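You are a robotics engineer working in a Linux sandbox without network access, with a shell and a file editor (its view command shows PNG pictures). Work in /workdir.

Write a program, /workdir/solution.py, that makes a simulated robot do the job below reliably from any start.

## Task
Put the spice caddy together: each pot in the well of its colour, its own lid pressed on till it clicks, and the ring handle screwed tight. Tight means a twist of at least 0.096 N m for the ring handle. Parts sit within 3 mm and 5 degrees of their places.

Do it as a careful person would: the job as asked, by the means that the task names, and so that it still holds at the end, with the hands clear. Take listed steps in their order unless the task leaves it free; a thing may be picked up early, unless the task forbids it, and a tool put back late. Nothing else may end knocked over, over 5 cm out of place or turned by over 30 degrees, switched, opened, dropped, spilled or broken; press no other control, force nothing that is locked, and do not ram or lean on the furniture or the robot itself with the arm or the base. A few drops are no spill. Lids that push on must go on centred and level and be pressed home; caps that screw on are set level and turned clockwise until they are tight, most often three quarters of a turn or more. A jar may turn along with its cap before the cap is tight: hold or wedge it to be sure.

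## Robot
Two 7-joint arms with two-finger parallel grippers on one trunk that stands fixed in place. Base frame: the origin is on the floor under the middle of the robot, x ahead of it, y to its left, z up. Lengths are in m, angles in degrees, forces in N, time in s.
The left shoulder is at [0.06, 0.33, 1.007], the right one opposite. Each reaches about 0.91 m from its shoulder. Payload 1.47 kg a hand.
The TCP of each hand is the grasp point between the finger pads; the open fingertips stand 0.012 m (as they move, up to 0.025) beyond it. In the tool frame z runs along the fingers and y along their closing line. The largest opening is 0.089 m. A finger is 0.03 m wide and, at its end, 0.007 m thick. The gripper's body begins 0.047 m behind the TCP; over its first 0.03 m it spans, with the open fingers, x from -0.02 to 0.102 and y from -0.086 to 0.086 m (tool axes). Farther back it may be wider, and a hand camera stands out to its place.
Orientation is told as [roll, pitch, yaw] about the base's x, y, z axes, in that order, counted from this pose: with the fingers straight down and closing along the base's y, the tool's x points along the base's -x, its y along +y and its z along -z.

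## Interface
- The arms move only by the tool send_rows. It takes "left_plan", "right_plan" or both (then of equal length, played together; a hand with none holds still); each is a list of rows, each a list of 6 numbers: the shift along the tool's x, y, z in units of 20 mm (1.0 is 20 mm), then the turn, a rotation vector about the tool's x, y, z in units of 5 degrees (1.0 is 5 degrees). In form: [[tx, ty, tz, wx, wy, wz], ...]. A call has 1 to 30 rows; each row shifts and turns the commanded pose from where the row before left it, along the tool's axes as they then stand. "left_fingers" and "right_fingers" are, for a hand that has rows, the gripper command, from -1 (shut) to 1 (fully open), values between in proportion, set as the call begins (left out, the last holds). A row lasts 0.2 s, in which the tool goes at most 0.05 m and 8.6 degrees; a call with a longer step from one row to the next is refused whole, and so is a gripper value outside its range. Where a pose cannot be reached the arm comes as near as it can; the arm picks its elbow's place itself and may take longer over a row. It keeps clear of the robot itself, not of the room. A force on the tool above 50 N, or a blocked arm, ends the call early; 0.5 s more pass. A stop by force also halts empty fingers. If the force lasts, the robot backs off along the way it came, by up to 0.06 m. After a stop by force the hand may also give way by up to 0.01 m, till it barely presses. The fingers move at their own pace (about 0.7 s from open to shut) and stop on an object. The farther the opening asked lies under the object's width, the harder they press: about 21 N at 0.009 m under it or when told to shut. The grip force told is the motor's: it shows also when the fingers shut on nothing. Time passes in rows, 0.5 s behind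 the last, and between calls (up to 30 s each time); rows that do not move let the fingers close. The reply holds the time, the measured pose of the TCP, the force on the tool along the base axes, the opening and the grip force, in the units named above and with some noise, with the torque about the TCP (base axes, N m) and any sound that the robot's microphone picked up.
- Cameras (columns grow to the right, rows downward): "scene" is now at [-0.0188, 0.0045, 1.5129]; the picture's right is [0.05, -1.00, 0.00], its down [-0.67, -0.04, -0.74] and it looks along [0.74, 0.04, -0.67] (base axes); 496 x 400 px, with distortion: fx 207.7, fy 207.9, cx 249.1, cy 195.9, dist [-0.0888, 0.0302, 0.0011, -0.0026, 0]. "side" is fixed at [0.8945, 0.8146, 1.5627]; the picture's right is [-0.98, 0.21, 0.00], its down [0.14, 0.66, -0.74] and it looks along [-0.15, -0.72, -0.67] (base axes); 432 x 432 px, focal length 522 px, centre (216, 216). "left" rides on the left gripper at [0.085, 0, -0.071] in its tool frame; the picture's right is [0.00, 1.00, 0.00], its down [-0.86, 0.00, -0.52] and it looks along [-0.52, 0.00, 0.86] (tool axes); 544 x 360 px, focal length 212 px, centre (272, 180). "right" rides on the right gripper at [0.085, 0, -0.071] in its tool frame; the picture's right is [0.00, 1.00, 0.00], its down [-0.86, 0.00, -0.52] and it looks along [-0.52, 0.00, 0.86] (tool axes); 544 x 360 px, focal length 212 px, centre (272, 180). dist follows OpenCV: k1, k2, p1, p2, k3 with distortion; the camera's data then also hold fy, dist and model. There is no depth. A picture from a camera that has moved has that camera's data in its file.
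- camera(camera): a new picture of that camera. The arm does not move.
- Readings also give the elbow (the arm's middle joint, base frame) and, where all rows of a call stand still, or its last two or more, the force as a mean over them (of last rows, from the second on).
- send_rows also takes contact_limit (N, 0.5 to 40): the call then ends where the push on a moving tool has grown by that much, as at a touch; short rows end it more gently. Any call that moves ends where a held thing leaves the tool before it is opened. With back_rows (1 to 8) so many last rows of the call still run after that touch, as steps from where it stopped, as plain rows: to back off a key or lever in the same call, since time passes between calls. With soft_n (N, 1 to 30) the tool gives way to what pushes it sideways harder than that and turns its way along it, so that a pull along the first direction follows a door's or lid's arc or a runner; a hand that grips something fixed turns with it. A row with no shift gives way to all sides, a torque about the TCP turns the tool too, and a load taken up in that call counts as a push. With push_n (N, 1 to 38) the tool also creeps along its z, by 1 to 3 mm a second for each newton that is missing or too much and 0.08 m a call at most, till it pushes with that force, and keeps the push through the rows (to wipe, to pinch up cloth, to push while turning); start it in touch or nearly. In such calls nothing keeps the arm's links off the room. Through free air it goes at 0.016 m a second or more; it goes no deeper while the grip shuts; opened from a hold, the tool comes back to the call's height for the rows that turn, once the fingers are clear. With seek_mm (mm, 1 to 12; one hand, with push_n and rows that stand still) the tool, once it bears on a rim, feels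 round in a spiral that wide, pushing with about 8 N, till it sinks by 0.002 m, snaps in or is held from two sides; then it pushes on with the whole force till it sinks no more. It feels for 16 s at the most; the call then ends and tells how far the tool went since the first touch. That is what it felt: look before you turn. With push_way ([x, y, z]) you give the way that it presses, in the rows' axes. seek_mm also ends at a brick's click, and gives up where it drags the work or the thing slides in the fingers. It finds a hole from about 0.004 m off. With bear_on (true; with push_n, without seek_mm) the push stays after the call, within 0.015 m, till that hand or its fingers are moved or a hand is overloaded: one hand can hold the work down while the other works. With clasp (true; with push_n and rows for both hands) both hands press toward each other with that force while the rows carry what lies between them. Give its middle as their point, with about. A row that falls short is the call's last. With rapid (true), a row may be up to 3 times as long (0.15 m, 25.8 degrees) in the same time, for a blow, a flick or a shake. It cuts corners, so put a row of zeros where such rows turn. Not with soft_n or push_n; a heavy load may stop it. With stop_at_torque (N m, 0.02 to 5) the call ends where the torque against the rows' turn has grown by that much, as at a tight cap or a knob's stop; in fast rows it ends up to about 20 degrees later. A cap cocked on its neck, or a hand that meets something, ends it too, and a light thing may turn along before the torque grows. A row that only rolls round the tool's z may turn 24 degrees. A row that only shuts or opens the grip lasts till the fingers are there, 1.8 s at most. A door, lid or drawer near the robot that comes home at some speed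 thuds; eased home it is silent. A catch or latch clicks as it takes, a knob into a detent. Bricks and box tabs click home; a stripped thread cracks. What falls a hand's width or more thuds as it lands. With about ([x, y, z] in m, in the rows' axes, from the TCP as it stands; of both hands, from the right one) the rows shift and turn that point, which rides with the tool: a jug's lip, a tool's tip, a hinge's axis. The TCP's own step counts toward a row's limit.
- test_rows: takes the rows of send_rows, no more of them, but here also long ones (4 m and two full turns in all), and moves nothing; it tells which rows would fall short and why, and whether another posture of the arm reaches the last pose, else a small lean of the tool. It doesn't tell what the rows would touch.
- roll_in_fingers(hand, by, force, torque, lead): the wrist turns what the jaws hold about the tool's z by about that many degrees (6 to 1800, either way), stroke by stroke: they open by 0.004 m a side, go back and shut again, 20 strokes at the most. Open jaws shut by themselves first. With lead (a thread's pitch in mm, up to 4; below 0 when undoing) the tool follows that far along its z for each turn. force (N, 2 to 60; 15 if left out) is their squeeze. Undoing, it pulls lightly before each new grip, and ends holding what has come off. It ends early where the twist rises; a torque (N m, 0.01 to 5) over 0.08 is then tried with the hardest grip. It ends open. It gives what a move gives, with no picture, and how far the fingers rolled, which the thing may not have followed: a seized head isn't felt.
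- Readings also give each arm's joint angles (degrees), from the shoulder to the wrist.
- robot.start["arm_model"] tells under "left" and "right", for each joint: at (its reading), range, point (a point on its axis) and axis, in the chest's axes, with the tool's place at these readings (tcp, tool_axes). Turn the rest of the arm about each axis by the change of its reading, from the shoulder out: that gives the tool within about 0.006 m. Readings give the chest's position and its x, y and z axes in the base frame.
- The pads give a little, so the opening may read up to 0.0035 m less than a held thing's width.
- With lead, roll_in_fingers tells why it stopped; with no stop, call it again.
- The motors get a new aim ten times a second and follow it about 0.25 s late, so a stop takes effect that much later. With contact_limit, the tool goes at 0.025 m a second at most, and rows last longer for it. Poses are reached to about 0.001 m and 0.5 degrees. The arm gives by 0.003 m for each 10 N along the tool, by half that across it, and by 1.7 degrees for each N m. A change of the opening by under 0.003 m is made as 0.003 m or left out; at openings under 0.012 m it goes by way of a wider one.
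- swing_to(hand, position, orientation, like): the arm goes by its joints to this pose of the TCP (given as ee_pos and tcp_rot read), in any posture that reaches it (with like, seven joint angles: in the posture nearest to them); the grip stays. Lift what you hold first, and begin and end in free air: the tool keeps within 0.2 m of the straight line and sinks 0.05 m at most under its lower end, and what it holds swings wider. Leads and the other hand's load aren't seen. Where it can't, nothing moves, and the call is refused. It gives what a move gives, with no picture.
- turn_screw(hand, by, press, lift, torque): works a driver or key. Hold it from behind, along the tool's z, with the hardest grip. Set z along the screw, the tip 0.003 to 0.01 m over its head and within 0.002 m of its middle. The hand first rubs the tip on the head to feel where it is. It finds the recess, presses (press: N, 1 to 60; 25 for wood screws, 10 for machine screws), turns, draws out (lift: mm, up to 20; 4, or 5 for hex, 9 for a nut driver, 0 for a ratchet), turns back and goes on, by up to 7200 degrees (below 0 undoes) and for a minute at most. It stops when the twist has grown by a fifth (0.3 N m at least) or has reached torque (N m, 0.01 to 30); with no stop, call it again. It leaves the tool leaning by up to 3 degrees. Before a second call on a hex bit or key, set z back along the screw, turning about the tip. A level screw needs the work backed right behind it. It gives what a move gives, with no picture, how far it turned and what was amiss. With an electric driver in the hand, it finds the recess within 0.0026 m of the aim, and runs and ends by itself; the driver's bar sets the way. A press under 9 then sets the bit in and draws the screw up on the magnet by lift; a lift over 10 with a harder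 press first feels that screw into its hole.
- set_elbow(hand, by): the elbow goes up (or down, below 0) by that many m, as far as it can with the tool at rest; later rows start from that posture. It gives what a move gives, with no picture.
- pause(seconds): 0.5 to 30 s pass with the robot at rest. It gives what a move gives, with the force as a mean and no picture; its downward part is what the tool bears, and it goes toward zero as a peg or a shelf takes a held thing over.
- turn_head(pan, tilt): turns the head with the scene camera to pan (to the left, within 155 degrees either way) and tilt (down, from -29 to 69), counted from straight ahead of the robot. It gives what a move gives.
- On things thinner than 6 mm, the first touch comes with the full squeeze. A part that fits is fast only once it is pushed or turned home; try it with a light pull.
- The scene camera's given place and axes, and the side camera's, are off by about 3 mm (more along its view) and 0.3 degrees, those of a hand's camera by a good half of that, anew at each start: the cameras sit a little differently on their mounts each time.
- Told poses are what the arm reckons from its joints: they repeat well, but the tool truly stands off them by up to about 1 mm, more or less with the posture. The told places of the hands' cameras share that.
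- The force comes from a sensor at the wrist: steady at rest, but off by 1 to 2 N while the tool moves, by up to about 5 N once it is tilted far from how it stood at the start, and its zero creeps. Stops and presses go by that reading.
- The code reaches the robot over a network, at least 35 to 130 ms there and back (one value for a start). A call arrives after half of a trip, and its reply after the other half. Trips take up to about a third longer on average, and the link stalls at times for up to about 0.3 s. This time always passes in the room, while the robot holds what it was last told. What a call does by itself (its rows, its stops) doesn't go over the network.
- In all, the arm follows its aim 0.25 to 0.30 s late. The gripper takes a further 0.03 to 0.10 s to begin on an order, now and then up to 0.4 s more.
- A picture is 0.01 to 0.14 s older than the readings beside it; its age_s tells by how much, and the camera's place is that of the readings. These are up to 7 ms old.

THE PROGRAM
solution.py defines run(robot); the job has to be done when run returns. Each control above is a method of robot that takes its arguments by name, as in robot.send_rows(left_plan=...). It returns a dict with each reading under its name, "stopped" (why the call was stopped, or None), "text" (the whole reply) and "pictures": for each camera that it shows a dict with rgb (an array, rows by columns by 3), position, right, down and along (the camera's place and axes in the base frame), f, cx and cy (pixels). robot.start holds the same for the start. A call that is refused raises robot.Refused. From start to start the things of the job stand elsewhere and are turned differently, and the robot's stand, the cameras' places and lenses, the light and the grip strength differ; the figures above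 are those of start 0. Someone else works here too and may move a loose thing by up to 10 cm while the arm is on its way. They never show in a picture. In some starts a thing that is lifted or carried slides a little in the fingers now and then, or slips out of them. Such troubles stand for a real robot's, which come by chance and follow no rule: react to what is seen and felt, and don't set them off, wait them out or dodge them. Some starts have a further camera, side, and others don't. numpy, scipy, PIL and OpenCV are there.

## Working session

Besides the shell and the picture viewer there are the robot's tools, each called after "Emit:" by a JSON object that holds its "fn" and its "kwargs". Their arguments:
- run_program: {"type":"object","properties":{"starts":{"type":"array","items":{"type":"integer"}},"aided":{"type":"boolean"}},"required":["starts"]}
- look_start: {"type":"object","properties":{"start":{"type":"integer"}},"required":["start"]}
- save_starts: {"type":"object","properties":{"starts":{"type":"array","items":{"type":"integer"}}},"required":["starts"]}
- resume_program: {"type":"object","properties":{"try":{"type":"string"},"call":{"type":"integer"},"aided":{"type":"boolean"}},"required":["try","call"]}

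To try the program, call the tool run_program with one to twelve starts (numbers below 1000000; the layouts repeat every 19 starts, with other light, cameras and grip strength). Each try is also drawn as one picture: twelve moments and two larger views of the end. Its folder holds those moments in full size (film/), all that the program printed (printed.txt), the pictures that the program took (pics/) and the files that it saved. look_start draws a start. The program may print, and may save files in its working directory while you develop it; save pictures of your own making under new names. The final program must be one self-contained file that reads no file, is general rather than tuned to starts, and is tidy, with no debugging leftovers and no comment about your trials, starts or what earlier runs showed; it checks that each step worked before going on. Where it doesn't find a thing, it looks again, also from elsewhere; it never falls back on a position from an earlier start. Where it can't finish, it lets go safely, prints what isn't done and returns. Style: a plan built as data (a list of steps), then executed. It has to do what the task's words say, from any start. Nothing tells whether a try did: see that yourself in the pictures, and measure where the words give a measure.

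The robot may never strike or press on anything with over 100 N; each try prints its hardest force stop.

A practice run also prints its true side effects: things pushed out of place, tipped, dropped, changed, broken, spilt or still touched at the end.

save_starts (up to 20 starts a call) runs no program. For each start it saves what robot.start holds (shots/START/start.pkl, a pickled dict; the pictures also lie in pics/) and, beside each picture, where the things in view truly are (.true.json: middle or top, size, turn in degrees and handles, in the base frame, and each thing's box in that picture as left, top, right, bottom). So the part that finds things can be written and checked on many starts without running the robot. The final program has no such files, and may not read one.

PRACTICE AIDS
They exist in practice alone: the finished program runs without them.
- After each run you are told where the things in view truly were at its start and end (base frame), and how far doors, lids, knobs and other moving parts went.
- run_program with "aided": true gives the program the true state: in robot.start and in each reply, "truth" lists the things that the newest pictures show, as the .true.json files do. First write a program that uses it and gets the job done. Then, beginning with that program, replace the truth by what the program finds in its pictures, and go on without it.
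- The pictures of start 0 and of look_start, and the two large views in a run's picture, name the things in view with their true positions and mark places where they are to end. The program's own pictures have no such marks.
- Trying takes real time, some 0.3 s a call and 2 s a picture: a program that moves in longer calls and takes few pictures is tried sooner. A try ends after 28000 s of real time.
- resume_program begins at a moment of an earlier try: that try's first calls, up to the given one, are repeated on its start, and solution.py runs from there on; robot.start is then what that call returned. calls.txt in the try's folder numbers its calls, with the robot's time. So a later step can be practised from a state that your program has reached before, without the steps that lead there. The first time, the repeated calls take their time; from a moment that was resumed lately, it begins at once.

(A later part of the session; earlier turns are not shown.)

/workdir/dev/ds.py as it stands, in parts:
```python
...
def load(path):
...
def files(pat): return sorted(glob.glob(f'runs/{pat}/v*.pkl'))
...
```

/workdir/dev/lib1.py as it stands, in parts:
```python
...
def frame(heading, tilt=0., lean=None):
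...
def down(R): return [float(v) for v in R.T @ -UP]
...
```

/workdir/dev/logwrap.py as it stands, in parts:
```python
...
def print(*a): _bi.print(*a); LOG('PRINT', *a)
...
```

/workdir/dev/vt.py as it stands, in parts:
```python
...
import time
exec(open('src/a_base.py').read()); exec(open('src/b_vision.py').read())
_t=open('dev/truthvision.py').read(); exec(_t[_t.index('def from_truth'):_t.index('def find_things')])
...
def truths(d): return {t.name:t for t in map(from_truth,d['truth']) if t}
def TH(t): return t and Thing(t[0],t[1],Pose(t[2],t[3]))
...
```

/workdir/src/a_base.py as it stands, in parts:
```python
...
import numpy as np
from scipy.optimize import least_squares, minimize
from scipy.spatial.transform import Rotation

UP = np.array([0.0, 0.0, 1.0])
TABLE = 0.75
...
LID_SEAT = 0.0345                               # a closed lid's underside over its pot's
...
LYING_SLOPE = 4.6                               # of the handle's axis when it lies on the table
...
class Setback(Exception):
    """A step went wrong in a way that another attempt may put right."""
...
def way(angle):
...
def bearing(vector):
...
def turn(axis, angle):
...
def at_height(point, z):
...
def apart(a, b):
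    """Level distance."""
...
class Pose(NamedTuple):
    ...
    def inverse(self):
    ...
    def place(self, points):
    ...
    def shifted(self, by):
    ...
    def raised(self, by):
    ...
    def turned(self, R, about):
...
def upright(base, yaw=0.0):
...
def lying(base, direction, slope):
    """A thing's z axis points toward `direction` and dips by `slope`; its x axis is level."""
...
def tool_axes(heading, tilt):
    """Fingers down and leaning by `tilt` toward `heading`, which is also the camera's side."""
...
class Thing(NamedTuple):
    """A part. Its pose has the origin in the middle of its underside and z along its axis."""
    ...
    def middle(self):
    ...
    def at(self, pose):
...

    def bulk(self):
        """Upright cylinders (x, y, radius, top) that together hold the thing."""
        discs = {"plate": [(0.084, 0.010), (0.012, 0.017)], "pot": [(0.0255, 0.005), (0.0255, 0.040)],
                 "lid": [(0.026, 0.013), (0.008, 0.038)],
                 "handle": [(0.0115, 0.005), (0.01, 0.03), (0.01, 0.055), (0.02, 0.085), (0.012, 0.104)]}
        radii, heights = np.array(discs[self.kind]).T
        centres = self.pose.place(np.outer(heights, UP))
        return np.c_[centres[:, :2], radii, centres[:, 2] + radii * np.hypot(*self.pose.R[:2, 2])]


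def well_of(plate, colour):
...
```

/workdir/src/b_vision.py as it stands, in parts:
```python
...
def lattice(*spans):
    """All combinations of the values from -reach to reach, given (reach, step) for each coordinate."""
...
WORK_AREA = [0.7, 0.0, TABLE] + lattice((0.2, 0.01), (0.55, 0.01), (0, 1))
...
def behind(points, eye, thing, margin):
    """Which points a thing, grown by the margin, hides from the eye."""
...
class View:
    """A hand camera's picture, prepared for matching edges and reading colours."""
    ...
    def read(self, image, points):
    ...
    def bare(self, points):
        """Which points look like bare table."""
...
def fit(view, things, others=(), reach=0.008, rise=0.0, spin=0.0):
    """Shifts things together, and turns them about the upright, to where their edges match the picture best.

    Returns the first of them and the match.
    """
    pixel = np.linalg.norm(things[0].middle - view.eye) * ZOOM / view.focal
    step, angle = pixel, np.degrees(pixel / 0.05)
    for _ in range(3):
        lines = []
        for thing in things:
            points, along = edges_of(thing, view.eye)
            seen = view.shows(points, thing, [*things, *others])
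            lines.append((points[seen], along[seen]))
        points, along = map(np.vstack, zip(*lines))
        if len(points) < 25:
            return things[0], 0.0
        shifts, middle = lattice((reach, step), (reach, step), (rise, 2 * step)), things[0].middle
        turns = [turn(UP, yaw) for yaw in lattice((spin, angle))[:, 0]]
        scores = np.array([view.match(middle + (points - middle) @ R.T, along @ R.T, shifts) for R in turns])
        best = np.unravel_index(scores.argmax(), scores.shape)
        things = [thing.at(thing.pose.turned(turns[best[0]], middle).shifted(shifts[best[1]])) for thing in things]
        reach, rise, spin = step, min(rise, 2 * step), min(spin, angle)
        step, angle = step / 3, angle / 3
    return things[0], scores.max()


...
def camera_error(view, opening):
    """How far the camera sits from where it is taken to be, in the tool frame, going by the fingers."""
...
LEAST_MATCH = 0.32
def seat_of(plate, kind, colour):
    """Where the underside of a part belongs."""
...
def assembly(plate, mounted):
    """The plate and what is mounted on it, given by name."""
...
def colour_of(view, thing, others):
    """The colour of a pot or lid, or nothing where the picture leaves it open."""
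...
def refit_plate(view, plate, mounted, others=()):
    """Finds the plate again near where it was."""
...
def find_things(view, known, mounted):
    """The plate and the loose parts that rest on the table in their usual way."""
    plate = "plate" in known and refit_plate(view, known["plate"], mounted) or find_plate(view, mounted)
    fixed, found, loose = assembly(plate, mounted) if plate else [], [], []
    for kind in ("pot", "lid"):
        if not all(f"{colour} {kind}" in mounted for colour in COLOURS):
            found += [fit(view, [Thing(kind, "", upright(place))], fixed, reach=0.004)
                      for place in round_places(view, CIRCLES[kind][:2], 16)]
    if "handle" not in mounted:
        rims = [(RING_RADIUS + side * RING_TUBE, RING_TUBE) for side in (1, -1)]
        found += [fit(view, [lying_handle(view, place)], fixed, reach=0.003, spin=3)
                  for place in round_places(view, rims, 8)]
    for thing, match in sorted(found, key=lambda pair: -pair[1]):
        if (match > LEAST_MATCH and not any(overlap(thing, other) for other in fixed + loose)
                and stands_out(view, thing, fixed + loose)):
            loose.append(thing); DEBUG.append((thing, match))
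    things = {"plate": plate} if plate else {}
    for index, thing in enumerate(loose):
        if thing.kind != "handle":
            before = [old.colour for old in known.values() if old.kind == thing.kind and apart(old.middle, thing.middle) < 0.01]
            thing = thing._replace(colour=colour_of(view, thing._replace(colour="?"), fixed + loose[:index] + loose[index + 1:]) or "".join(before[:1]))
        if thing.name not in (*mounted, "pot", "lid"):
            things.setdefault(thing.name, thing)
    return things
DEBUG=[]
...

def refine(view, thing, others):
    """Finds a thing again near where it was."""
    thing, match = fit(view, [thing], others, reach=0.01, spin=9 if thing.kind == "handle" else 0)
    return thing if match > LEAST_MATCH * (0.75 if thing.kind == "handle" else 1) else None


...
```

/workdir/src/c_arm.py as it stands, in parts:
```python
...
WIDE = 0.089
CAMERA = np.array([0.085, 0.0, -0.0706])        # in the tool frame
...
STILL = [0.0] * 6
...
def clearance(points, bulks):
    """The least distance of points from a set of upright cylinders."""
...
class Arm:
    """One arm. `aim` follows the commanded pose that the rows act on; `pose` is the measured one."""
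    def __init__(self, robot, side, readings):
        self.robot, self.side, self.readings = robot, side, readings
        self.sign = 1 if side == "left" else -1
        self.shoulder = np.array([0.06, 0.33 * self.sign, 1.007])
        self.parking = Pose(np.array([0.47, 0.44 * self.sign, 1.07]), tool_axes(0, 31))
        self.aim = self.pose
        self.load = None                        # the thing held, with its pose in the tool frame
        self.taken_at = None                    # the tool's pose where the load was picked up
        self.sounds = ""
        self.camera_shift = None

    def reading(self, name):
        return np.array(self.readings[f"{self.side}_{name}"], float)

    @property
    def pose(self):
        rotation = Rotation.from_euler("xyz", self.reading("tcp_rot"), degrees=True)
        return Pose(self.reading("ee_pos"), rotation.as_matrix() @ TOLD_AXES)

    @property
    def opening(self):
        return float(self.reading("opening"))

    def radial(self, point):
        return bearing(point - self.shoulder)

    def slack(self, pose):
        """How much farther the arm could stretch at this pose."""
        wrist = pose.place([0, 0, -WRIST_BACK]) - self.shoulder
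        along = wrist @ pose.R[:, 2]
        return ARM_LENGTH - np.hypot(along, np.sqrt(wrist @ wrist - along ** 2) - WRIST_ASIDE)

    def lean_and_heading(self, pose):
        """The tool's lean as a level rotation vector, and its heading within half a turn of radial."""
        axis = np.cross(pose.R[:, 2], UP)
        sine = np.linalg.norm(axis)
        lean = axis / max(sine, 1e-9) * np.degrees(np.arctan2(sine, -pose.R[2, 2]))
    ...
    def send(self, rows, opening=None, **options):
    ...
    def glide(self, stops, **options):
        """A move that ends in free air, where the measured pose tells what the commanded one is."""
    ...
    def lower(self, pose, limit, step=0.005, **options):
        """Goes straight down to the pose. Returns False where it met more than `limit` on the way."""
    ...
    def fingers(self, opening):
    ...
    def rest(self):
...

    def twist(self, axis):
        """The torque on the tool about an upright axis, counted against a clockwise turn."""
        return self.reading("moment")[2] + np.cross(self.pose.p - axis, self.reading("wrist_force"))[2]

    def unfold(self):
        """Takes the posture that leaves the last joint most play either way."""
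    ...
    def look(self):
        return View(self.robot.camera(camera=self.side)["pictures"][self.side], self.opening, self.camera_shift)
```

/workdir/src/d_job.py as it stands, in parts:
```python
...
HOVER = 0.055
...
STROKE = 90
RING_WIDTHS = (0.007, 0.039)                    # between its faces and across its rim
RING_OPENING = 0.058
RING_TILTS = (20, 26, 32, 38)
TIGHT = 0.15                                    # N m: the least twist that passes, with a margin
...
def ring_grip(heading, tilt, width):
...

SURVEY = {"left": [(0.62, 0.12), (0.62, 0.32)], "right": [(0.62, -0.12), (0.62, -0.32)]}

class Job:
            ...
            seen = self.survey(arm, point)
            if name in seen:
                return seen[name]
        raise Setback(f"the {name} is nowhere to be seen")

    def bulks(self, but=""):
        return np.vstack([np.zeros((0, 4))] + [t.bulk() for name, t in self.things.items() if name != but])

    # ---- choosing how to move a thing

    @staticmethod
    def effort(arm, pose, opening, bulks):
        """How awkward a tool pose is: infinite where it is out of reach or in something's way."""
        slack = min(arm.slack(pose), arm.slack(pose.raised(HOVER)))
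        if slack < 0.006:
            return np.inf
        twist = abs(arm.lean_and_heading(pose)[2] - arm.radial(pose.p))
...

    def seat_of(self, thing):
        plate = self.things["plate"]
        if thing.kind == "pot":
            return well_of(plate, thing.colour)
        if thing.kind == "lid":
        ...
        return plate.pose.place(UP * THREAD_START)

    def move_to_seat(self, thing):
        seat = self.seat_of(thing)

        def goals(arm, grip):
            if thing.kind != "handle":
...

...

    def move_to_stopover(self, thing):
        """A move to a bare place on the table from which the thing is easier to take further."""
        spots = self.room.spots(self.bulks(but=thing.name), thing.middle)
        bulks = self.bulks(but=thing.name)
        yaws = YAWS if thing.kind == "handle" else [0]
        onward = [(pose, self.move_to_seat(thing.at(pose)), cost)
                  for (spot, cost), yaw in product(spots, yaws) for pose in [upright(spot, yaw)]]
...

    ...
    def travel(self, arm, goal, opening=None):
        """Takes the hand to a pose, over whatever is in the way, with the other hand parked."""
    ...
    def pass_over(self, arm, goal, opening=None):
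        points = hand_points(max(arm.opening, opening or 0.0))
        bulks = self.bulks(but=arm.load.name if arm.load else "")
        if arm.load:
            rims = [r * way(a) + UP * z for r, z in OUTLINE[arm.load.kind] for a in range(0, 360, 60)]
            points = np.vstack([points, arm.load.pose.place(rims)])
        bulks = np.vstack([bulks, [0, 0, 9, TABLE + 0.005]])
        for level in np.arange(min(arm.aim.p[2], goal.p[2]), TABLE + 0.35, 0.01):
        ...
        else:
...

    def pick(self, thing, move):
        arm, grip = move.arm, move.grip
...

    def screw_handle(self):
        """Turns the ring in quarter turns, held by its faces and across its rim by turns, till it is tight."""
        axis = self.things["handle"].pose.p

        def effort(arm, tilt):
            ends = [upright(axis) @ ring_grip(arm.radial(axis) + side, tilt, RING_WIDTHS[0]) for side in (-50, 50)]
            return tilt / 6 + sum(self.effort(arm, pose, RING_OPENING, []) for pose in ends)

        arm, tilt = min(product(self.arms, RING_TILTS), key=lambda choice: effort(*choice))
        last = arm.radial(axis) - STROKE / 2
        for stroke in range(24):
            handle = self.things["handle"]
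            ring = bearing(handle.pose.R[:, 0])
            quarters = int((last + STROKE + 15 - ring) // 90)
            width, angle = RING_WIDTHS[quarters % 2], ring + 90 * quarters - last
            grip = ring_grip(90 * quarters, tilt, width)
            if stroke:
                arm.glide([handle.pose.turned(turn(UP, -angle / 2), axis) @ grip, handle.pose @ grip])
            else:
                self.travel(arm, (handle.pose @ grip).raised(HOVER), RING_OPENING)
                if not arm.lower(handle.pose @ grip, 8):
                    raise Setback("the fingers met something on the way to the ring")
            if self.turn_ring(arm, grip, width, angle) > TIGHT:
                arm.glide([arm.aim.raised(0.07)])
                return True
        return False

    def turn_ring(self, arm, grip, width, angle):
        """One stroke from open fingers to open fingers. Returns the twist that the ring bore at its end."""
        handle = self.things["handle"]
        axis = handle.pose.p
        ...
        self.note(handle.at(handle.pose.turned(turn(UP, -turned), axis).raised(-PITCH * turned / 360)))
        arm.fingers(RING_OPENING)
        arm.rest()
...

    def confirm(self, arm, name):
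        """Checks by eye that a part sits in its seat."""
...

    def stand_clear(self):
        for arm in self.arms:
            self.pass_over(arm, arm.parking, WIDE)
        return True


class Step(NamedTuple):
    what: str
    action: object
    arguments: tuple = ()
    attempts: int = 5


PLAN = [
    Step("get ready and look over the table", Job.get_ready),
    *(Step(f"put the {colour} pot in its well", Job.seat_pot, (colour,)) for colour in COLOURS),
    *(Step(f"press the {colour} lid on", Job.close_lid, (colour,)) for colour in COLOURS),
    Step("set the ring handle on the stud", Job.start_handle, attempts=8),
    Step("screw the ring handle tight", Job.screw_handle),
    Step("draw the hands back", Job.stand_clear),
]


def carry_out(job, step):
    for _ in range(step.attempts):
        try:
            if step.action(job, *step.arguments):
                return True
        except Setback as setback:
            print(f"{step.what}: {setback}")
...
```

```bash
cd /workdir && cp -r src dev/src_aided && python3 - <<'EOF'
import re
def sub(path, old, new, count=1):
    s = open(path).read(); assert s.count(old) >= 1, (path, old); open(path, 'w').write(s.replace(old, new, count))
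sub('src/a_base.py', 'from scipy.optimize import least_squares, minimize\n', '')
V='src/b_vision.py'
sub(V, 'loose.append(thing); DEBUG.append((thing, match))', 'loose.append(thing)')
sub(V, '    return things\nDEBUG=[]\n', '    return things\n\n')
s=open(V).read()
s=s[:s.index('def refine(')]+'''def refine(view, thing, others, reach=0.01):
    """Finds a thing again near where it was."""
    thing, match = fit(view, [thing], others, reach=reach, spin=9 if thing.kind == "handle" else 0)
    return thing if match > LEAST_MATCH * (0.75 if thing.kind == "handle" else 1) else None


def in_hand(view, load):
    """The held thing as the picture shows it, with its pose in the tool frame."""
    reach = 0.0 if load.kind == "handle" else 0.003
    seen, match = fit(view, [load.at(view.tool @ load.pose)], reach=reach, rise=0.008)
    return seen.at(view.tool.inverse() @ seen.pose) if match > 0.2 else load


class Room:
    """What is known of the table: where parts have stood, and where something else is."""

    def __init__(self):
        self.cluttered = np.ones(len(WORK_AREA), bool)
        self.places = []

    def note(self, view, things):
        self.places += [thing.middle[:2] for thing in things]
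        seen = view.read(view.free, WORK_AREA)
        self.cluttered[seen] = ~view.bare(WORK_AREA[seen])
        for thing in things:
            self.cluttered[behind(WORK_AREA + UP * 0.001, view.eye, thing, 0.012)] = False

    def spots(self, bulks, near):
        """Bare places to put a thing down, among those where parts have stood, each with a cost."""
        hull, spots = cv2.convexHull(np.float32(self.places)), []
        for spot in [0.7, 0.0, TABLE] + lattice((0.2, 0.025), (0.55, 0.025), (0, 1)):
            inside = cv2.pointPolygonTest(hull, tuple(spot[:2]), True)
            clear, clutter = clearance(spot[None], bulks), apart(WORK_AREA[self.cluttered], spot)
            if inside > 0 and clear > 0.04 and np.sum(clutter < 0.04) < 4:
                cramped = max(0.0, 0.03 - inside) + max(0.0, 0.07 - clear)
                spots.append((spot, apart(spot, near) / 0.2 + np.sum(clutter < 0.11) / 40 + cramped / 0.02))
        return sorted(spots, key=lambda spot: spot[1])[:30]

'''
open(V,'w').write(s)
A='src/c_arm.py'
sub(A, '        self.camera_shift = None\n', '        self.camera_shifts = []                 # how far the camera sits off its told place, by each of some pictures\n')
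sub(A, '''    def radial(self''', '''    @property
    def push(self):
        """The force with which the tool bears down."""
        return self.reading("wrist_force")[2]

    @property
    def camera_shift(self):
        return np.median(self.camera_shifts or [np.zeros(3)], axis=0)

    @property
    def held(self):
        """The load, with its pose in the base frame."""
        return self.load.at(self.pose @ self.load.pose)

    def radial(self''')
sub(A, '''        return View(self.robot.camera(camera=self.side)["pictures"][self.side], self.opening, self.camera_shift)
''', '''        picture = self.robot.camera(camera=self.side)["pictures"][self.side]
        if self.opening > 0.087 and len(self.camera_shifts) < 7:
            view = View(picture, self.pose, self.opening, self.camera_shift)
            self.camera_shifts.append(self.camera_shift + camera_error(view, self.opening))
        return View(picture, self.pose, self.opening, self.camera_shift)
''')
sub(A, '''    def twist(self, axis):''', '''    def meets_pull(self, free, force):
        """Whether the load resists being lifted a little; `free` is the push while it hung in the air."""
        self.aim = Pose(at_height(self.aim.p, self.pose.p[2]), self.aim.R)
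        start, ceiling = self.aim, self.pose.p[2] + 0.0045
        while self.push > free - force and self.pose.p[2] < ceiling and self.aim.p[2] < ceiling + 0.006:
            self.move([self.aim.raised(0.001)], still=3)
        met = self.push <= free - force
        self.move([start], step=0.002, still=1)
        return met

    def twist(self, axis):''')
J='src/d_job.py'
s=open(J).read()
a=s.index('SURVEY = {'); b=s.index('    # ---- choosing how')
s=s[:a]+'''VIEWPOINTS = [(0.61, 0.12), (0.61, 0.32), (0.72, 0.2)]      # for the left camera; the right one's lie opposite


class Job:
    def __init__(self, robot):
        readings = dict(robot.start)
        self.arms = [Arm(robot, side, readings) for side in ("left", "right")]
        self.things = {}                        # the plate, the handle and the loose parts by name, as last seen
        self.mounted = set()
        self.room = Room()

    # ---- finding things

    def survey(self, arm, x, y):
        """Looks down on the table from high above a point and notes what is there."""
        R = tool_axes(0, 28)
        self.travel(arm, Pose([x, y * arm.sign, TABLE + 0.40] - R @ CAMERA, R), WIDE)
        view = arm.look()
        seen = find_things(view, self.things, self.mounted)
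        for thing in seen.values():
            self.note(thing)
        self.room.note(view, self.present())
        return seen

    def note(self, thing):
        """Remembers a thing. A handle on the stud goes along with the plate."""
        if thing.kind == "plate" and "handle" in self.mounted:
            handle = self.things["handle"]
            self.note(handle.at(thing.pose @ self.things["plate"].pose.inverse() @ handle.pose))
        self.things[thing.name] = thing

    def find(self, name):
        """Looks for a thing, first from near where it was last, then from the other viewpoints."""
        last = self.things[name].middle if name in self.things else [0.61, 0.0]
        viewpoints = [(arm, x, y) for arm in self.arms for x, y in VIEWPOINTS]
        for arm, x, y in sorted(viewpoints, key=lambda v: abs(apart(last[:2], [v[1], v[2] * v[0].sign]) - 0.14) + v[1]):
            seen = self.survey(arm, x, y)
            if name in seen:
                return seen[name]
        raise Setback(f"the {name} is nowhere to be seen")

    def sight_plate(self, view, held=()):
        others = [thing for thing in self.things.values() if thing.kind != "plate"]
        plate = refit_plate(view, self.things["plate"], self.mounted, [*others, *held])
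        if not plate:
            raise Setback("the plate is not where it was")
        self.note(plate)
        return plate

    def present(self, but=""):
        """Everything that is known to be on the table."""
        parts = assembly(self.things["plate"], self.mounted)[1:] if "plate" in self.things else []
        return [thing for thing in [*self.things.values(), *parts] if thing.name != but]

    def bulks(self, but=""):
        return np.vstack([np.zeros((0, 4))] + [thing.bulk() for thing in self.present(but)])

'''+s[b:]
a=s.index('    def seat_of(self'); b=s.index('    def move_to_seat')
s=s[:a]+s[b:]
s=s.replace('        seat = self.seat_of(thing)\n\n        def goals', '        seat = seat_of(self.things["plate"], thing.kind, thing.colour)\n\n        def goals')
s=s.replace('''        spots = self.room.spots(self.bulks(but=thing.name), thing.middle)
        bulks = self.bulks(but=thing.name)
''','''        bulks = self.bulks(but=thing.name)
        spots = self.room.spots(bulks, thing.middle)
''')
s=s.replace('''        bulks = self.bulks(but=arm.load.name if arm.load else "")
''','').replace('bulks = np.vstack([bulks, [0, 0, 9, TABLE + 0.005]])','bulks = np.vstack([self.bulks(), [0, 0, 9, TABLE + 0.005]])')
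a=s.index('    def pick(self'); b=s.index('    def screw_handle')
s=s[:a]+'''    def sight(self, arm, thing, reach):
        """Looks at a thing from close by."""
        view, others = arm.look(), self.present(but=thing.name)
        seen = refine(view, thing, others, reach)
        if not seen or thing.colour and colour_of(view, seen, others) not in ("", thing.colour):
            raise Setback(f"the {thing.name} is not where it was")
        self.note(seen)
        return seen

    def pick(self, thing, move):
        arm, grip = move.arm, move.grip
        self.travel(arm, (thing.pose @ grip.pose).raised(HOVER), WIDE)
        thing = self.sight(arm, thing, 0.01)
        pose = thing.pose @ grip.pose
        arm.glide([pose.raised(HOVER - 0.01)], opening=grip.opening)
        if not arm.lower(pose, 8, still=1):
            raise Setback(f"the fingers met something on the way to the {thing.name}")
        thing = self.sight(arm, thing, 0.003)
        arm.fingers(0)
        if abs(arm.opening - grip.width) > 0.004:
            raise Setback(f"the fingers did not get the {thing.name}")
        held = arm.pose.inverse() @ thing.pose
        arm.load, arm.taken_at = thing.at(held.shifted([0, -held.place(grip.pose.p)[1], 0])), pose
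        del self.things[thing.name]
        arm.glide([pose.raised(0.03)], step=0.015)

    def let_go(self, arm):
        """Opens the fingers and draws them up, clear of the thing."""
        thing, arm.load = arm.held, None
        self.note(thing)
        arm.fingers(OPENINGS[thing.kind])
        arm.glide([arm.aim.raised(0.1 if thing.kind == "handle" else 0.07)])

    def set_down(self, arm, pose):
        """Puts the held thing on the table, with the tool at about the given pose."""
        self.travel(arm, pose.raised(0.015))
        if not arm.lower(pose.raised(-0.0015), 6, step=0.003) and arm.pose.p[2] > pose.p[2] + 0.008:
            raise Setback(f"something is in the way of the {arm.load.name}")
        self.let_go(arm)

    def sight_seat(self, move):
        """Sights the seat and the held thing in one picture. Returns the seat."""
        arm, kind, colour = move.arm, move.arm.load.kind, move.arm.load.colour
        pose = move.goal @ arm.load.pose.inverse()
        lift = 0.08 if kind == "handle" else max(0.025, TABLE + 0.055 - move.goal.p[2])
        self.travel(arm, pose.shifted(UP * lift - way(bearing(pose.R[:, 0])) * 0.05))
        view = arm.look()
        if abs(arm.opening - move.grip.width) > 0.004:
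            raise Setback(f"the {arm.load.name} has slipped out")
        arm.load = in_hand(view, arm.load)
        plate = self.sight_plate(view, [arm.held])
        if kind != "lid":
            return seat_of(plate, kind, colour)
        pot = refine(view, Thing("pot", colour, upright(well_of(plate, colour))), [*self.present(), arm.held], 0.003)
        if not pot:
            raise Setback(f"the {colour} pot is not in its well")
        return pot.pose.place(UP * LID_SEAT)

    def insert(self, move):
        """Lowers the held thing into its seat, and feels for the seat if it comes to rest on the edge.

        Returns the tool's push while the thing still hung free.
        """
        arm, seat = move.arm, self.sight_seat(move)
        pose = Pose(seat, move.goal.R) @ arm.load.pose.inverse()
        self.travel(arm, pose.raised(0.016))
        arm.rest()
        free = arm.push

        def height():
            return arm.held.pose.p[2] - seat[2]

        if arm.lower(pose.raised(-0.012), 5, step=0.002) or height() < -0.003:
            raise Setback(f"the {arm.load.name} found no seat")
        if height() > 0.0022:
            arm.load = in_hand(arm.look(), arm.load)
        if height() > 0.008:
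            raise Setback(f"something is in the way of the {arm.load.name}")
        if height() > 0.0022:
            arm.send([STILL] * 5, push_n=9, seek_mm=4, push_way=(-arm.aim.R[2]).tolist())
            arm.aim = arm.pose.raised(-0.006)
            arm.move([arm.aim.raised(0.004)], still=1)
        if height() > 0.0032:
            raise Setback(f"the {arm.load.name} did not go in")
        return free

    def take(self, name):
        """Picks a part up so that it can go to its seat, by way of stopovers if need be. Returns the move."""
        thing = self.find(name)
        if "plate" not in self.things:
            self.find("plate")
        for _ in range(3):
            move = self.move_to_seat(thing)
            if move:
                self.pick(thing, move)
                return move
            move = self.move_to_stopover(thing)
            if not move:
                break
            self.pick(thing, move)
            self.set_down(move.arm, move.goal @ move.arm.load.pose.inverse())
            thing = self.things[name]
        raise Setback(f"there is no way to take the {name} to its place")

    def mount(self, name):
        self.mounted.add(name)
        if name != "handle":
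            del self.things[name]

    # ---- the steps of the plan; each raises a Setback unless it finds its work done

    def get_ready(self):
        for arm in self.arms:
            arm.unfold()
        for arm in reversed(self.arms):
            self.survey(arm, *VIEWPOINTS[0])

    def seat_pot(self, colour):
        name = f"{colour} pot"
        move = self.take(name)
        self.insert(move)
        self.let_go(move.arm)
        move.arm.fingers(WIDE)
        view = move.arm.look()
        well = well_of(self.sight_plate(view), colour)
        pot = refine(view, self.things[name].at(upright(well)), self.present(), 0.006)
        if not pot or apart(pot.pose.p, well) > 0.003:
            raise Setback(f"the {name} does not sit in its well")
        self.mount(name)

    def close_lid(self, colour):
        name = f"{colour} lid"
        move = self.take(name)
        arm = move.arm
        arm.sounds = ""
        self.insert(move)
        for force in (18, 24, 30):
            if "snap" not in arm.sounds:
                arm.lower(arm.aim.raised(-0.035), force, step=0.002)
        if "snap" not in arm.sounds:
            raise Setback(f"the {name} did not click")
        self.let_go(arm)
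        self.mount(name)

    def start_handle(self):
        move = self.take("handle")
        arm = move.arm
        free = self.insert(move)
        arm.move([arm.aim.raised(-0.0015)], still=1)
        axis = arm.held.pose.p
        arm.move([arm.aim.turned(turn(UP, -angle), axis) for angle in range(5, STROKE + 1, 5)], still=3)
        if not arm.meets_pull(free, 2.0):
            raise Setback("the thread has not taken")
        self.let_go(arm)
        yaw = bearing(self.things["handle"].pose.R[:, 0])
        self.note(Thing("handle", "", upright(seat_of(self.things["plate"], "handle", ""), yaw)))
        self.mount("handle")

'''+s[b:]
a=s.index('    def screw_handle'); b=s.index('    def turn_ring')
s=s[:a]+'''    def screw_handle(self):
        """Turns the ring in quarter turns, held by its faces and across its rim by turns, till it is tight."""
        axis = self.find("plate").pose.p

        def effort(arm, tilt):
            ends = [upright(axis) @ ring_grip(arm.radial(axis) + side, tilt, RING_WIDTHS[0]) for side in (-50, 50)]
            return tilt / 6 + sum(self.effort(arm, pose, OPENINGS["handle"], []) for pose in ends)

        arm, tilt = min(product(self.arms, RING_TILTS), key=lambda choice: effort(*choice))
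        last = arm.radial(axis) - STROKE / 2
        for stroke in range(24):
            handle = self.things["handle"]
            ring = bearing(handle.pose.R[:, 0])
            quarters = int((last + STROKE + 15 - ring) // 90)
            width, angle = RING_WIDTHS[quarters % 2], ring + 90 * quarters - last
            grip = ring_grip(90 * quarters, tilt, width)
            if stroke:
                arm.glide([handle.pose.turned(turn(UP, -angle / 2), handle.pose.p) @ grip, handle.pose @ grip])
            else:
                self.travel(arm, (handle.pose @ grip).raised(HOVER), WIDE)
                self.sight_plate(arm.look())
                pose = self.things["handle"].pose @ grip
                arm.glide([pose.raised(HOVER - 0.01)], opening=OPENINGS["handle"])
                if not arm.lower(pose, 8):
                    raise Setback("the fingers met something on the way to the ring")
            if self.turn_ring(arm, grip, width, angle) > TIGHT:
                return
        raise Setback("the handle does not get tight")

'''+s[b:]
s=s.replace('arm.fingers(RING_OPENING)','arm.fingers(OPENINGS["handle"])').replace('RING_OPENING = 0.058\n','OPENINGS = {"pot": 0.061, "lid": 0.04, "handle": 0.058}    # for letting go\n')
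a=s.index('    def confirm('); b=s.index('class Step')
s=s[:a]+'''    def stand_clear(self):
        for arm in self.arms:
            self.draw_up(arm)
            self.pass_over(arm, arm.parking, WIDE)

    # ---- after a setback

    @staticmethod
    def draw_up(arm):
        if arm.aim.p[2] < TABLE + 0.2:
            if arm.opening < 0.03:
                arm.fingers(0.04)
            arm.glide([arm.aim.raised(0.08)])

    def recover(self):
        """Puts back what a hand still holds and draws the hands up."""
        for arm in self.arms:
            if arm.load and arm.opening > 0.004:
                arm.glide([arm.aim.raised(0.02)])
                self.set_down(arm, arm.taken_at)
            elif arm.load:
                self.note(arm.load.at(upright(at_height(arm.held.middle, TABLE))))
                arm.load = None
            self.draw_up(arm)


'''+s[b:]
s=s.replace('''            if step.action(job, *step.arguments):
                return True
''','''            step.action(job, *step.arguments)
            return True
''').replace('Job.start_handle, attempts=8)','Job.start_handle)')
open(J,'w').write(s)
EOF
cat > dev/mk <<'EOF'
cd /workdir; cat src/a_base.py src/b_vision.py src/c_arm.py src/d_job.py dev/logwrap.py > solution.py; python3 -m py_compile solution.py
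EOF
sh dev/mk; python3 -m pyflakes solution.py 2>&1 | head; sed -n '/def turn_ring/,$p' src/d_job.py | tail -60
```

```text
python3.13: No module named pyflakes
            self.draw_up(arm)
            self.pass_over(arm, arm.parking, WIDE)

    # ---- after a setback

    @staticmethod
    def draw_up(arm):
        if arm.aim.p[2] < TABLE + 0.2:
            if arm.opening < 0.03:
                arm.fingers(0.04)
            arm.glide([arm.aim.raised(0.08)])

    def recover(self):
        """Puts back what a hand still holds and draws the hands up."""
        for arm in self.arms:
            if arm.load and arm.opening > 0.004:
                arm.glide([arm.aim.raised(0.02)])
                self.set_down(arm, arm.taken_at)
            elif arm.load:
                self.note(arm.load.at(upright(at_height(arm.held.middle, TABLE))))
                arm.load = None
            self.draw_up(arm)


class Step(NamedTuple):
    what: str
    action: object
    arguments: tuple = ()
    attempts: int = 5


PLAN = [
    Step("get ready and look over the table", Job.get_ready),
    *(Step(f"put the {colour} pot in its well", Job.seat_pot, (colour,)) for colour in COLOURS),
    *(Step(f"press the {colour} lid on", Job.close_lid, (colour,)) for colour in COLOURS),
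    Step("set the ring handle on the stud", Job.start_handle),
    Step("screw the ring handle tight", Job.screw_handle),
    Step("draw the hands back", Job.stand_clear),
]


def carry_out(job, step):
    for _ in range(step.attempts):
        try:
            step.action(job, *step.arguments)
            return True
        except Setback as setback:
            print(f"{step.what}: {setback}")
            job.recover()
    return False


def run(robot):
    job = Job(robot)
    for index, step in enumerate(PLAN):
        if not carry_out(job, step):
            job.stand_clear()
            print("Not done: " + "; ".join(left.what for left in PLAN[index:]))
            return
    print("The spice caddy is together.")
```

```bash
cd /workdir && python3 - <<'EOF'
def sub(path, old, new, count=1):
    s = open(path).read(); assert s.count(old) >= 1, (path, old); open(path, 'w').write(s.replace(old, new, count))
sub('src/a_base.py', '''    def bulk(self):''', '''    def settled(self):
        """The thing at rest on the table, below where it is."""
        if self.kind == "handle" and not self.stands:
            return self.at(lying(at_height(self.pose.p, TABLE + 0.0115), bearing(self.pose.R[:, 2]), LYING_SLOPE))
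        return self.at(upright(at_height(self.pose.p, TABLE), bearing(self.pose.R[:, 0])))

    def bulk(self):''')
sub('src/d_job.py', 'thing = self.things[name]\n        raise', 'thing = self.things[name].settled()\n        raise')
sub('src/d_job.py', 'self.note(arm.load.at(upright(at_height(arm.held.middle, TABLE))))', 'self.note(arm.held.settled())')
EOF
sh dev/mk
```

```text
(no output)
```

Emit:
{"fn": "run_program", "kwargs": {"starts": [4,5], "aided": true}}

```text
start 4: the program ran to its end; ended at 583 s after 328 calls; force stops 0; side effects: none; picture: runs/016_start4/film.png
truly, at the start (base frame, m): caddy plate middle [0.706, 0.059, 0.758], turned -101.0 degrees; red spice pot middle [0.553, 0.301, 0.77], turned -76.0 degrees; green spice pot middle [0.823, 0.274, 0.77], turned -86.0 degrees; blue spice pot middle [0.555, 0.136, 0.77], turned -108.0 degrees; white spice pot middle [0.744, 0.231, 0.77], turned -85.0 degrees; ring handle middle [0.75, -0.147, 0.757], turned 54.0 degrees; red pot lid middle [0.632, -0.133, 0.769], turned -127.0 degrees; green pot lid middle [0.541, -0.21, 0.769], turned 92.0 degrees; blue pot lid middle [0.621, -0.247, 0.769], turned 43.0 degrees; white pot lid middle [0.705, -0.258, 0.769], turned 84.0 degrees; plain brass plate middle [0.75, -0.41, 0.76], turned 0.0 degrees
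truly, at the end (base frame, m): caddy plate middle [0.706, 0.059, 0.758], turned -101.0 degrees; red spice pot middle [0.679, 0.101, 0.774], turned -92.0 degrees; green spice pot middle [0.666, 0.031, 0.774], turned -132.0 degrees; blue spice pot middle [0.735, 0.017, 0.774], turned -153.0 degrees; white spice pot middle [0.749, 0.086, 0.774], turned -145.0 degrees; ring handle middle [0.706, 0.059, 0.811], turned -158.0 degrees; red pot lid middle [0.679, 0.101, 0.807], turned -112.0 degrees; green pot lid middle [0.666, 0.031, 0.807], turned 106.0 degrees; blue pot lid middle [0.735, 0.017, 0.807], turned 59.0 degrees; white pot lid middle [0.749, 0.086, 0.807], turned 114.0 degrees; water jug middle [0.65, 0.7, 0.855], turned -160.0 degrees; plain brass plate middle [0.75, -0.41, 0.76], turned 0.0 degrees
The spice caddy is together.

start 5: the program ran to its end; ended at 607 s after 343 calls; force stops 0; side effects: none; picture: runs/016_start5/film.png
truly, at the start (base frame, m): caddy plate middle [0.715, 0.031, 0.758], turned -100.0 degrees; red spice pot middle [0.611, 0.296, 0.77], turned -84.0 degrees; green spice pot middle [0.738, 0.308, 0.77], turned -105.0 degrees; blue spice pot middle [0.561, 0.181, 0.77], turned -87.0 degrees; white spice pot middle [0.671, 0.211, 0.77], turned -62.0 degrees; ring handle middle [0.533, -0.255, 0.757], turned -180.0 degrees; red pot lid middle [0.736, -0.156, 0.769], turned -95.0 degrees; green pot lid middle [0.661, -0.107, 0.769], turned 1.0 degrees; blue pot lid middle [0.745, -0.236, 0.769], turned -24.0 degrees; white pot lid middle [0.642, -0.253, 0.769], turned 72.0 degrees
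truly, at the end (base frame, m): caddy plate middle [0.713, 0.032, 0.758], turned -122.0 degrees; red spice pot middle [0.701, 0.081, 0.774], turned -119.0 degrees; green spice pot middle [0.665, 0.02, 0.774], turned -171.0 degrees; blue spice pot middle [0.726, -0.017, 0.774], turned -153.0 degrees; white spice pot middle [0.762, 0.044, 0.774], turned -83.0 degrees; ring handle middle [0.713, 0.032, 0.811], turned -2.0 degrees; red pot lid middle [0.701, 0.081, 0.807], turned -99.0 degrees; green pot lid middle [0.665, 0.02, 0.807], turned -20.0 degrees; blue pot lid middle [0.726, -0.017, 0.807], turned -31.0 degrees; white pot lid middle [0.762, 0.044, 0.807], turned 81.0 degrees; water jug middle [0.65, 0.7, 0.855], turned -160.0 degrees; plain brass plate middle [0.75, -0.41, 0.76], turned 0.0 degrees
press the green lid on: the green lid is not where it was
The spice caddy is together.
```

```bash
cd /workdir; tail -32 runs/016_start5/log.txt | cut -c1-220; echo; tail -22 runs/016_start4/log.txt | cut -c1-220
```

```text
314 turn_ring<screw_handle l t=564.9 [713.6, 37.8, 858.5] [0.1, 20.0, 109.5] F [1.1, 0.2, 0.0] Mz 0.16 o 0.0389   
315 turn_ring<screw_handle l t=566.3 [713.8, 37.9, 858.5] [0.2, 20.0, 108.1] F [0.8, 0.4, -0.3] Mz 0.14 o 0.0389   
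316 turn_ring<screw_handle l t=567.7 [714.1, 38.3, 858.2] [0.2, 20.1, 106.5] F [0.1, -1.7, -0.2] Mz 0.13 o 0.0389   
317 turn_ring<screw_handle l t=569.1 [714.1, 38.6, 858.2] [0.2, 20.1, 105.0] F [0.1, 0.3, 0.5] Mz 0.1 o 0.0389   
318 turn_ring<screw_handle l t=570.5 [714.3, 38.5, 858.2] [0.2, 20.1, 103.4] F [1.1, 0.1, 0.4] Mz 0.07 o 0.0389   
319 turn_ring<screw_handle l t=571.9 [714.4, 38.6, 858.2] [0.2, 20.1, 102.1] F [0.8, 0.3, 0.0] Mz 0.04 o 0.0385   
320 turn_ring<screw_handle l t=573.3 [714.7, 38.0, 858.3] [0.3, 20.1, 100.3] F [0.8, -0.4, -0.2] Mz 0.03 o 0.0385   
321 turn_ring<screw_handle l t=574.7 [714.9, 38.5, 858.3] [0.3, 20.2, 98.9] F [0.9, -1.3, 0.4] Mz -0.03 o 0.0381   
322 turn_ring<screw_handle l t=576.1 [715.2, 38.1, 858.3] [0.5, 20.2, 97.4] F [-2.0, -0.6, 1.0] Mz -0.05 o 0.0381   
323 turn_ring<screw_handle l t=577.5 [715.1, 38.7, 858.2] [0.0, 20.3, 95.7] F [0.3, -1.4, -0.1] Mz -0.11 o 0.0377   
324 turn_ring<screw_handle l t=579.0 [715.4, 38.3, 858.3] [0.1, 19.8, 94.2] F [-2.1, -0.9, 0.3] Mz -0.08 o 0.0377   
325 turn_ring<screw_handle l t=580.4 [715.6, 38.5, 858.3] [0.3, 19.8, 92.8] F [-2.0, -1.8, 0.4] Mz -0.1 o 0.0374   
326 turn_ring<screw_handle l t=581.8 [715.8, 38.5, 858.3] [0.2, 20.0, 91.0] F [-1.6, -1.8, 0.9] Mz -0.18 o 0.0366   
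327 turn_ring<screw_handle l t=583.2 [715.9, 38.8, 858.3] [0.3, 20.0, 89.8] F [-1.6, -1.2, 0.9] Mz -0.16 o 0.0363   
328 rest<turn_ring<screw_handle l t=584.4 [716.0, 38.9, 858.3] [0.3, 20.0, 89.8] F [-1.7, -1.1, 0.8] Mz -0.16 o 0.0363   
329 fingers<turn_ring<screw_handle l t=585.4 [716.9, 38.6, 858.4] [-0.2, 20.1, 89.6] F [0.8, 0.3, 0.0] Mz -0.06 o 0.0577 {'fingers': 0.3}  
330 rest<turn_ring<screw_handle l t=586.6 [716.9, 38.6, 858.3] [-0.2, 20.1, 89.6] F [0.8, 0.3, 0.0] Mz -0.05 o 0.0577   
331 glide<screw_handle l t=590.0 [711.4, 32.6, 858.8] [0.2, 20.2, 179.4] F [1.4, 0.1, 0.0] Mz -0.03 o 0.0577   
332 rest<turn_ring<screw_handle l t=591.2 [711.4, 32.6, 858.9] [0.2, 20.2, 179.4] F [1.1, 0.2, -0.1] Mz -0.03 o 0.0577   
333 fingers<turn_ring<screw_handle l t=592.4 [710.6, 32.9, 859.0] [0.2, 20.1, -179.6] F [-1.9, 1.4, 0.6] Mz 0.28 o 0.0063 {'fingers': -1.0}  
334 turn_ring<screw_handle l t=593.2 [711.0, 32.6, 859.0] [0.1, 20.1, 179.7] F [2.0, 0.6, -0.1] Mz -0.17 o 0.0063 {'stop_at_torque': 0.1} ['stopped in row 2 (left hand): the torque grew by the amount asked; the commanded
335 turn_ring<screw_handle l t=594.6 [711.1, 32.7, 859.0] [0.1, 20.1, 179.1] F [1.2, 0.3, -0.1] Mz 0.11 o 0.0063   
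336 turn_ring<screw_handle l t=596.0 [711.1, 32.9, 859.0] [0.2, 20.1, 178.0] F [1.3, -0.2, -0.3] Mz 0.54 o 0.0063   
337 rest<turn_ring<screw_handle l t=597.2 [711.1, 32.9, 859.0] [0.2, 20.1, 178.0] F [1.1, -0.1, -0.2] Mz 0.5 o 0.0063   
338 fingers<turn_ring<screw_handle l t=598.4 [711.1, 33.4, 859.2] [0.2, 20.1, 177.3] F [0.5, 0.0, -0.4] Mz -0.02 o 0.0581 {'fingers': 0.3}  
339 rest<turn_ring<screw_handle l t=599.6 [711.0, 33.4, 859.1] [0.2, 20.1, 177.3] F [0.7, -0.1, -0.4] Mz -0.02 o 0.0581   
===== draw the hands back
340 glide<draw_up<stand_clear l t=600.8 [710.4, 33.4, 939.3] [0.2, 20.1, 177.2] F [0.5, 0.2, -0.5] Mz -0.03 o 0.0581   
341 glide<stand_clear l t=604.6 [468.0, 439.5, 1069.4] [0.1, 31.0, -179.8] F [1.2, 0.0, -0.5] Mz -0.02 o 0.0888 {'fingers': 1.0}  
342 glide<stand_clear l t=605.6 [470.3, 439.8, 1070.2] [0.1, 31.0, -179.8] F [1.2, -0.1, 0.0] Mz -0.02 o 0.0888 {'fingers': 1.0}  
343 glide<stand_clear r t=607.4 [469.9, -439.7, 1070.1] [0.2, 31.0, -179.9] F [0.9, 0.3, 0.2] Mz -0.01 o 0.0888 {'fingers': 1.0}  
PRINT The spice caddy is together.

309 rest<turn_ring<screw_handle l t=551.2 [704.1, 64.2, 860.0] [-0.1, 19.9, 112.4] F [-0.1, -0.4, -0.1] Mz 0.02 o 0.0581   
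310 glide<screw_handle l t=554.5 [701.0, 56.5, 858.3] [-0.3, 19.8, -157.9] F [0.0, -0.2, 0.4] Mz 0.0 o 0.0581   
311 rest<turn_ring<screw_handle l t=555.7 [701.2, 56.5, 858.7] [-0.3, 19.8, -157.9] F [-0.3, -0.3, 0.3] Mz 0.0 o 0.0581   
312 fingers<turn_ring<screw_handle l t=557.2 [701.1, 56.6, 858.8] [-0.3, 19.8, -157.9] F [-0.1, -0.3, 0.2] Mz 0.0 o 0.0388 {'fingers': -1.0}  
313 turn_ring<screw_handle l t=561.2 [703.0, 64.0, 858.7] [-0.3, 20.0, 122.8] F [0.7, 0.4, -0.4] Mz -0.14 o 0.0388 {'stop_at_torque': 0.1} ['stopped in row 17 (left hand): the torque grew by the amount asked; the command
314 turn_ring<screw_handle l t=562.6 [703.1, 64.0, 858.7] [-0.2, 20.0, 121.9] F [0.2, -0.1, -0.3] Mz 0.15 o 0.0388   
315 turn_ring<screw_handle l t=563.9 [703.2, 64.1, 858.7] [-0.2, 20.0, 120.4] F [0.2, -0.5, -0.3] Mz 0.15 o 0.0388   
316 turn_ring<screw_handle l t=565.3 [703.4, 64.2, 858.7] [-0.2, 20.0, 118.7] F [0.1, -0.5, -0.1] Mz 0.17 o 0.0388   
317 turn_ring<screw_handle l t=566.6 [703.5, 64.3, 858.7] [-0.2, 20.0, 117.5] F [0.1, -0.4, -0.3] Mz 0.16 o 0.0388   
318 turn_ring<screw_handle l t=568.0 [703.8, 64.6, 858.8] [-0.2, 20.0, 115.8] F [-0.2, -0.5, -0.2] Mz 0.17 o 0.0388   
319 turn_ring<screw_handle l t=569.4 [703.9, 64.6, 858.8] [-0.2, 19.9, 114.4] F [-0.4, -0.8, -0.3] Mz 0.17 o 0.0388   
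320 turn_ring<screw_handle l t=570.7 [704.1, 64.7, 858.8] [-0.2, 19.9, 113.0] F [0.2, -0.5, 0.0] Mz 0.13 o 0.0388   
321 turn_ring<screw_handle l t=572.2 [704.2, 64.7, 858.8] [-0.2, 19.9, 111.7] F [-0.1, -0.5, -0.4] Mz 0.26 o 0.0388   
322 rest<turn_ring<screw_handle l t=573.3 [704.2, 64.7, 858.8] [-0.2, 19.9, 111.7] F [0.0, -0.6, -0.5] Mz 0.22 o 0.0388   
323 fingers<turn_ring<screw_handle l t=574.3 [704.3, 64.7, 858.8] [-0.2, 19.9, 111.2] F [0.1, -0.4, -0.5] Mz -0.01 o 0.0581 {'fingers': 0.3}  
324 rest<turn_ring<screw_handle l t=575.5 [704.2, 64.7, 858.8] [-0.2, 19.9, 111.2] F [0.1, -0.6, -0.3] Mz -0.01 o 0.0581   
===== draw the hands back
325 glide<draw_up<stand_clear l t=576.6 [704.4, 64.3, 939.0] [-0.2, 19.9, 111.2] F [0.1, -0.4, -0.5] Mz 0.0 o 0.0581   
326 glide<stand_clear l t=580.2 [468.4, 439.3, 1069.3] [-0.1, 31.1, 179.9] F [0.2, -0.8, 0.5] Mz 0.05 o 0.0889 {'fingers': 1.0}  
327 glide<stand_clear l t=581.2 [470.8, 440.1, 1070.5] [-0.1, 31.0, 179.9] F [0.0, -0.7, 0.3] Mz 0.04 o 0.0889 {'fingers': 1.0}  
328 glide<stand_clear r t=582.9 [469.9, -440.2, 1069.8] [-0.2, 31.1, -179.7] F [-0.3, -1.3, -0.6] Mz 0.13 o 0.0889 {'fingers': 1.0}  
PRINT The spice caddy is together.
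```

```bash
cd /workdir && cat > dev/plt.py <<'EOF'
exec(open('dev/vt.py').read())
for f in files(sys.argv[1]):
    d=load(f); T=truths(d); S={t[0]:TH(t) for t in d['things']}
    if 'plate' in T: print(f[-8:-4],d['who'][:22],T['plate'].pose.p[:2],round(bearing(T['plate'].pose.R[:,0])),end=' | ')
EOF
python3 dev/plt.py 016_start5 | tr '|' '\n' | awk '{k=$3 $4 $5; if(k!=p) print; p=k}'
```

```text
v006 survey<get_ready [0.715 0.031] -55 
 v141 survey<find<take [0.716 0.031] -55 
 
```

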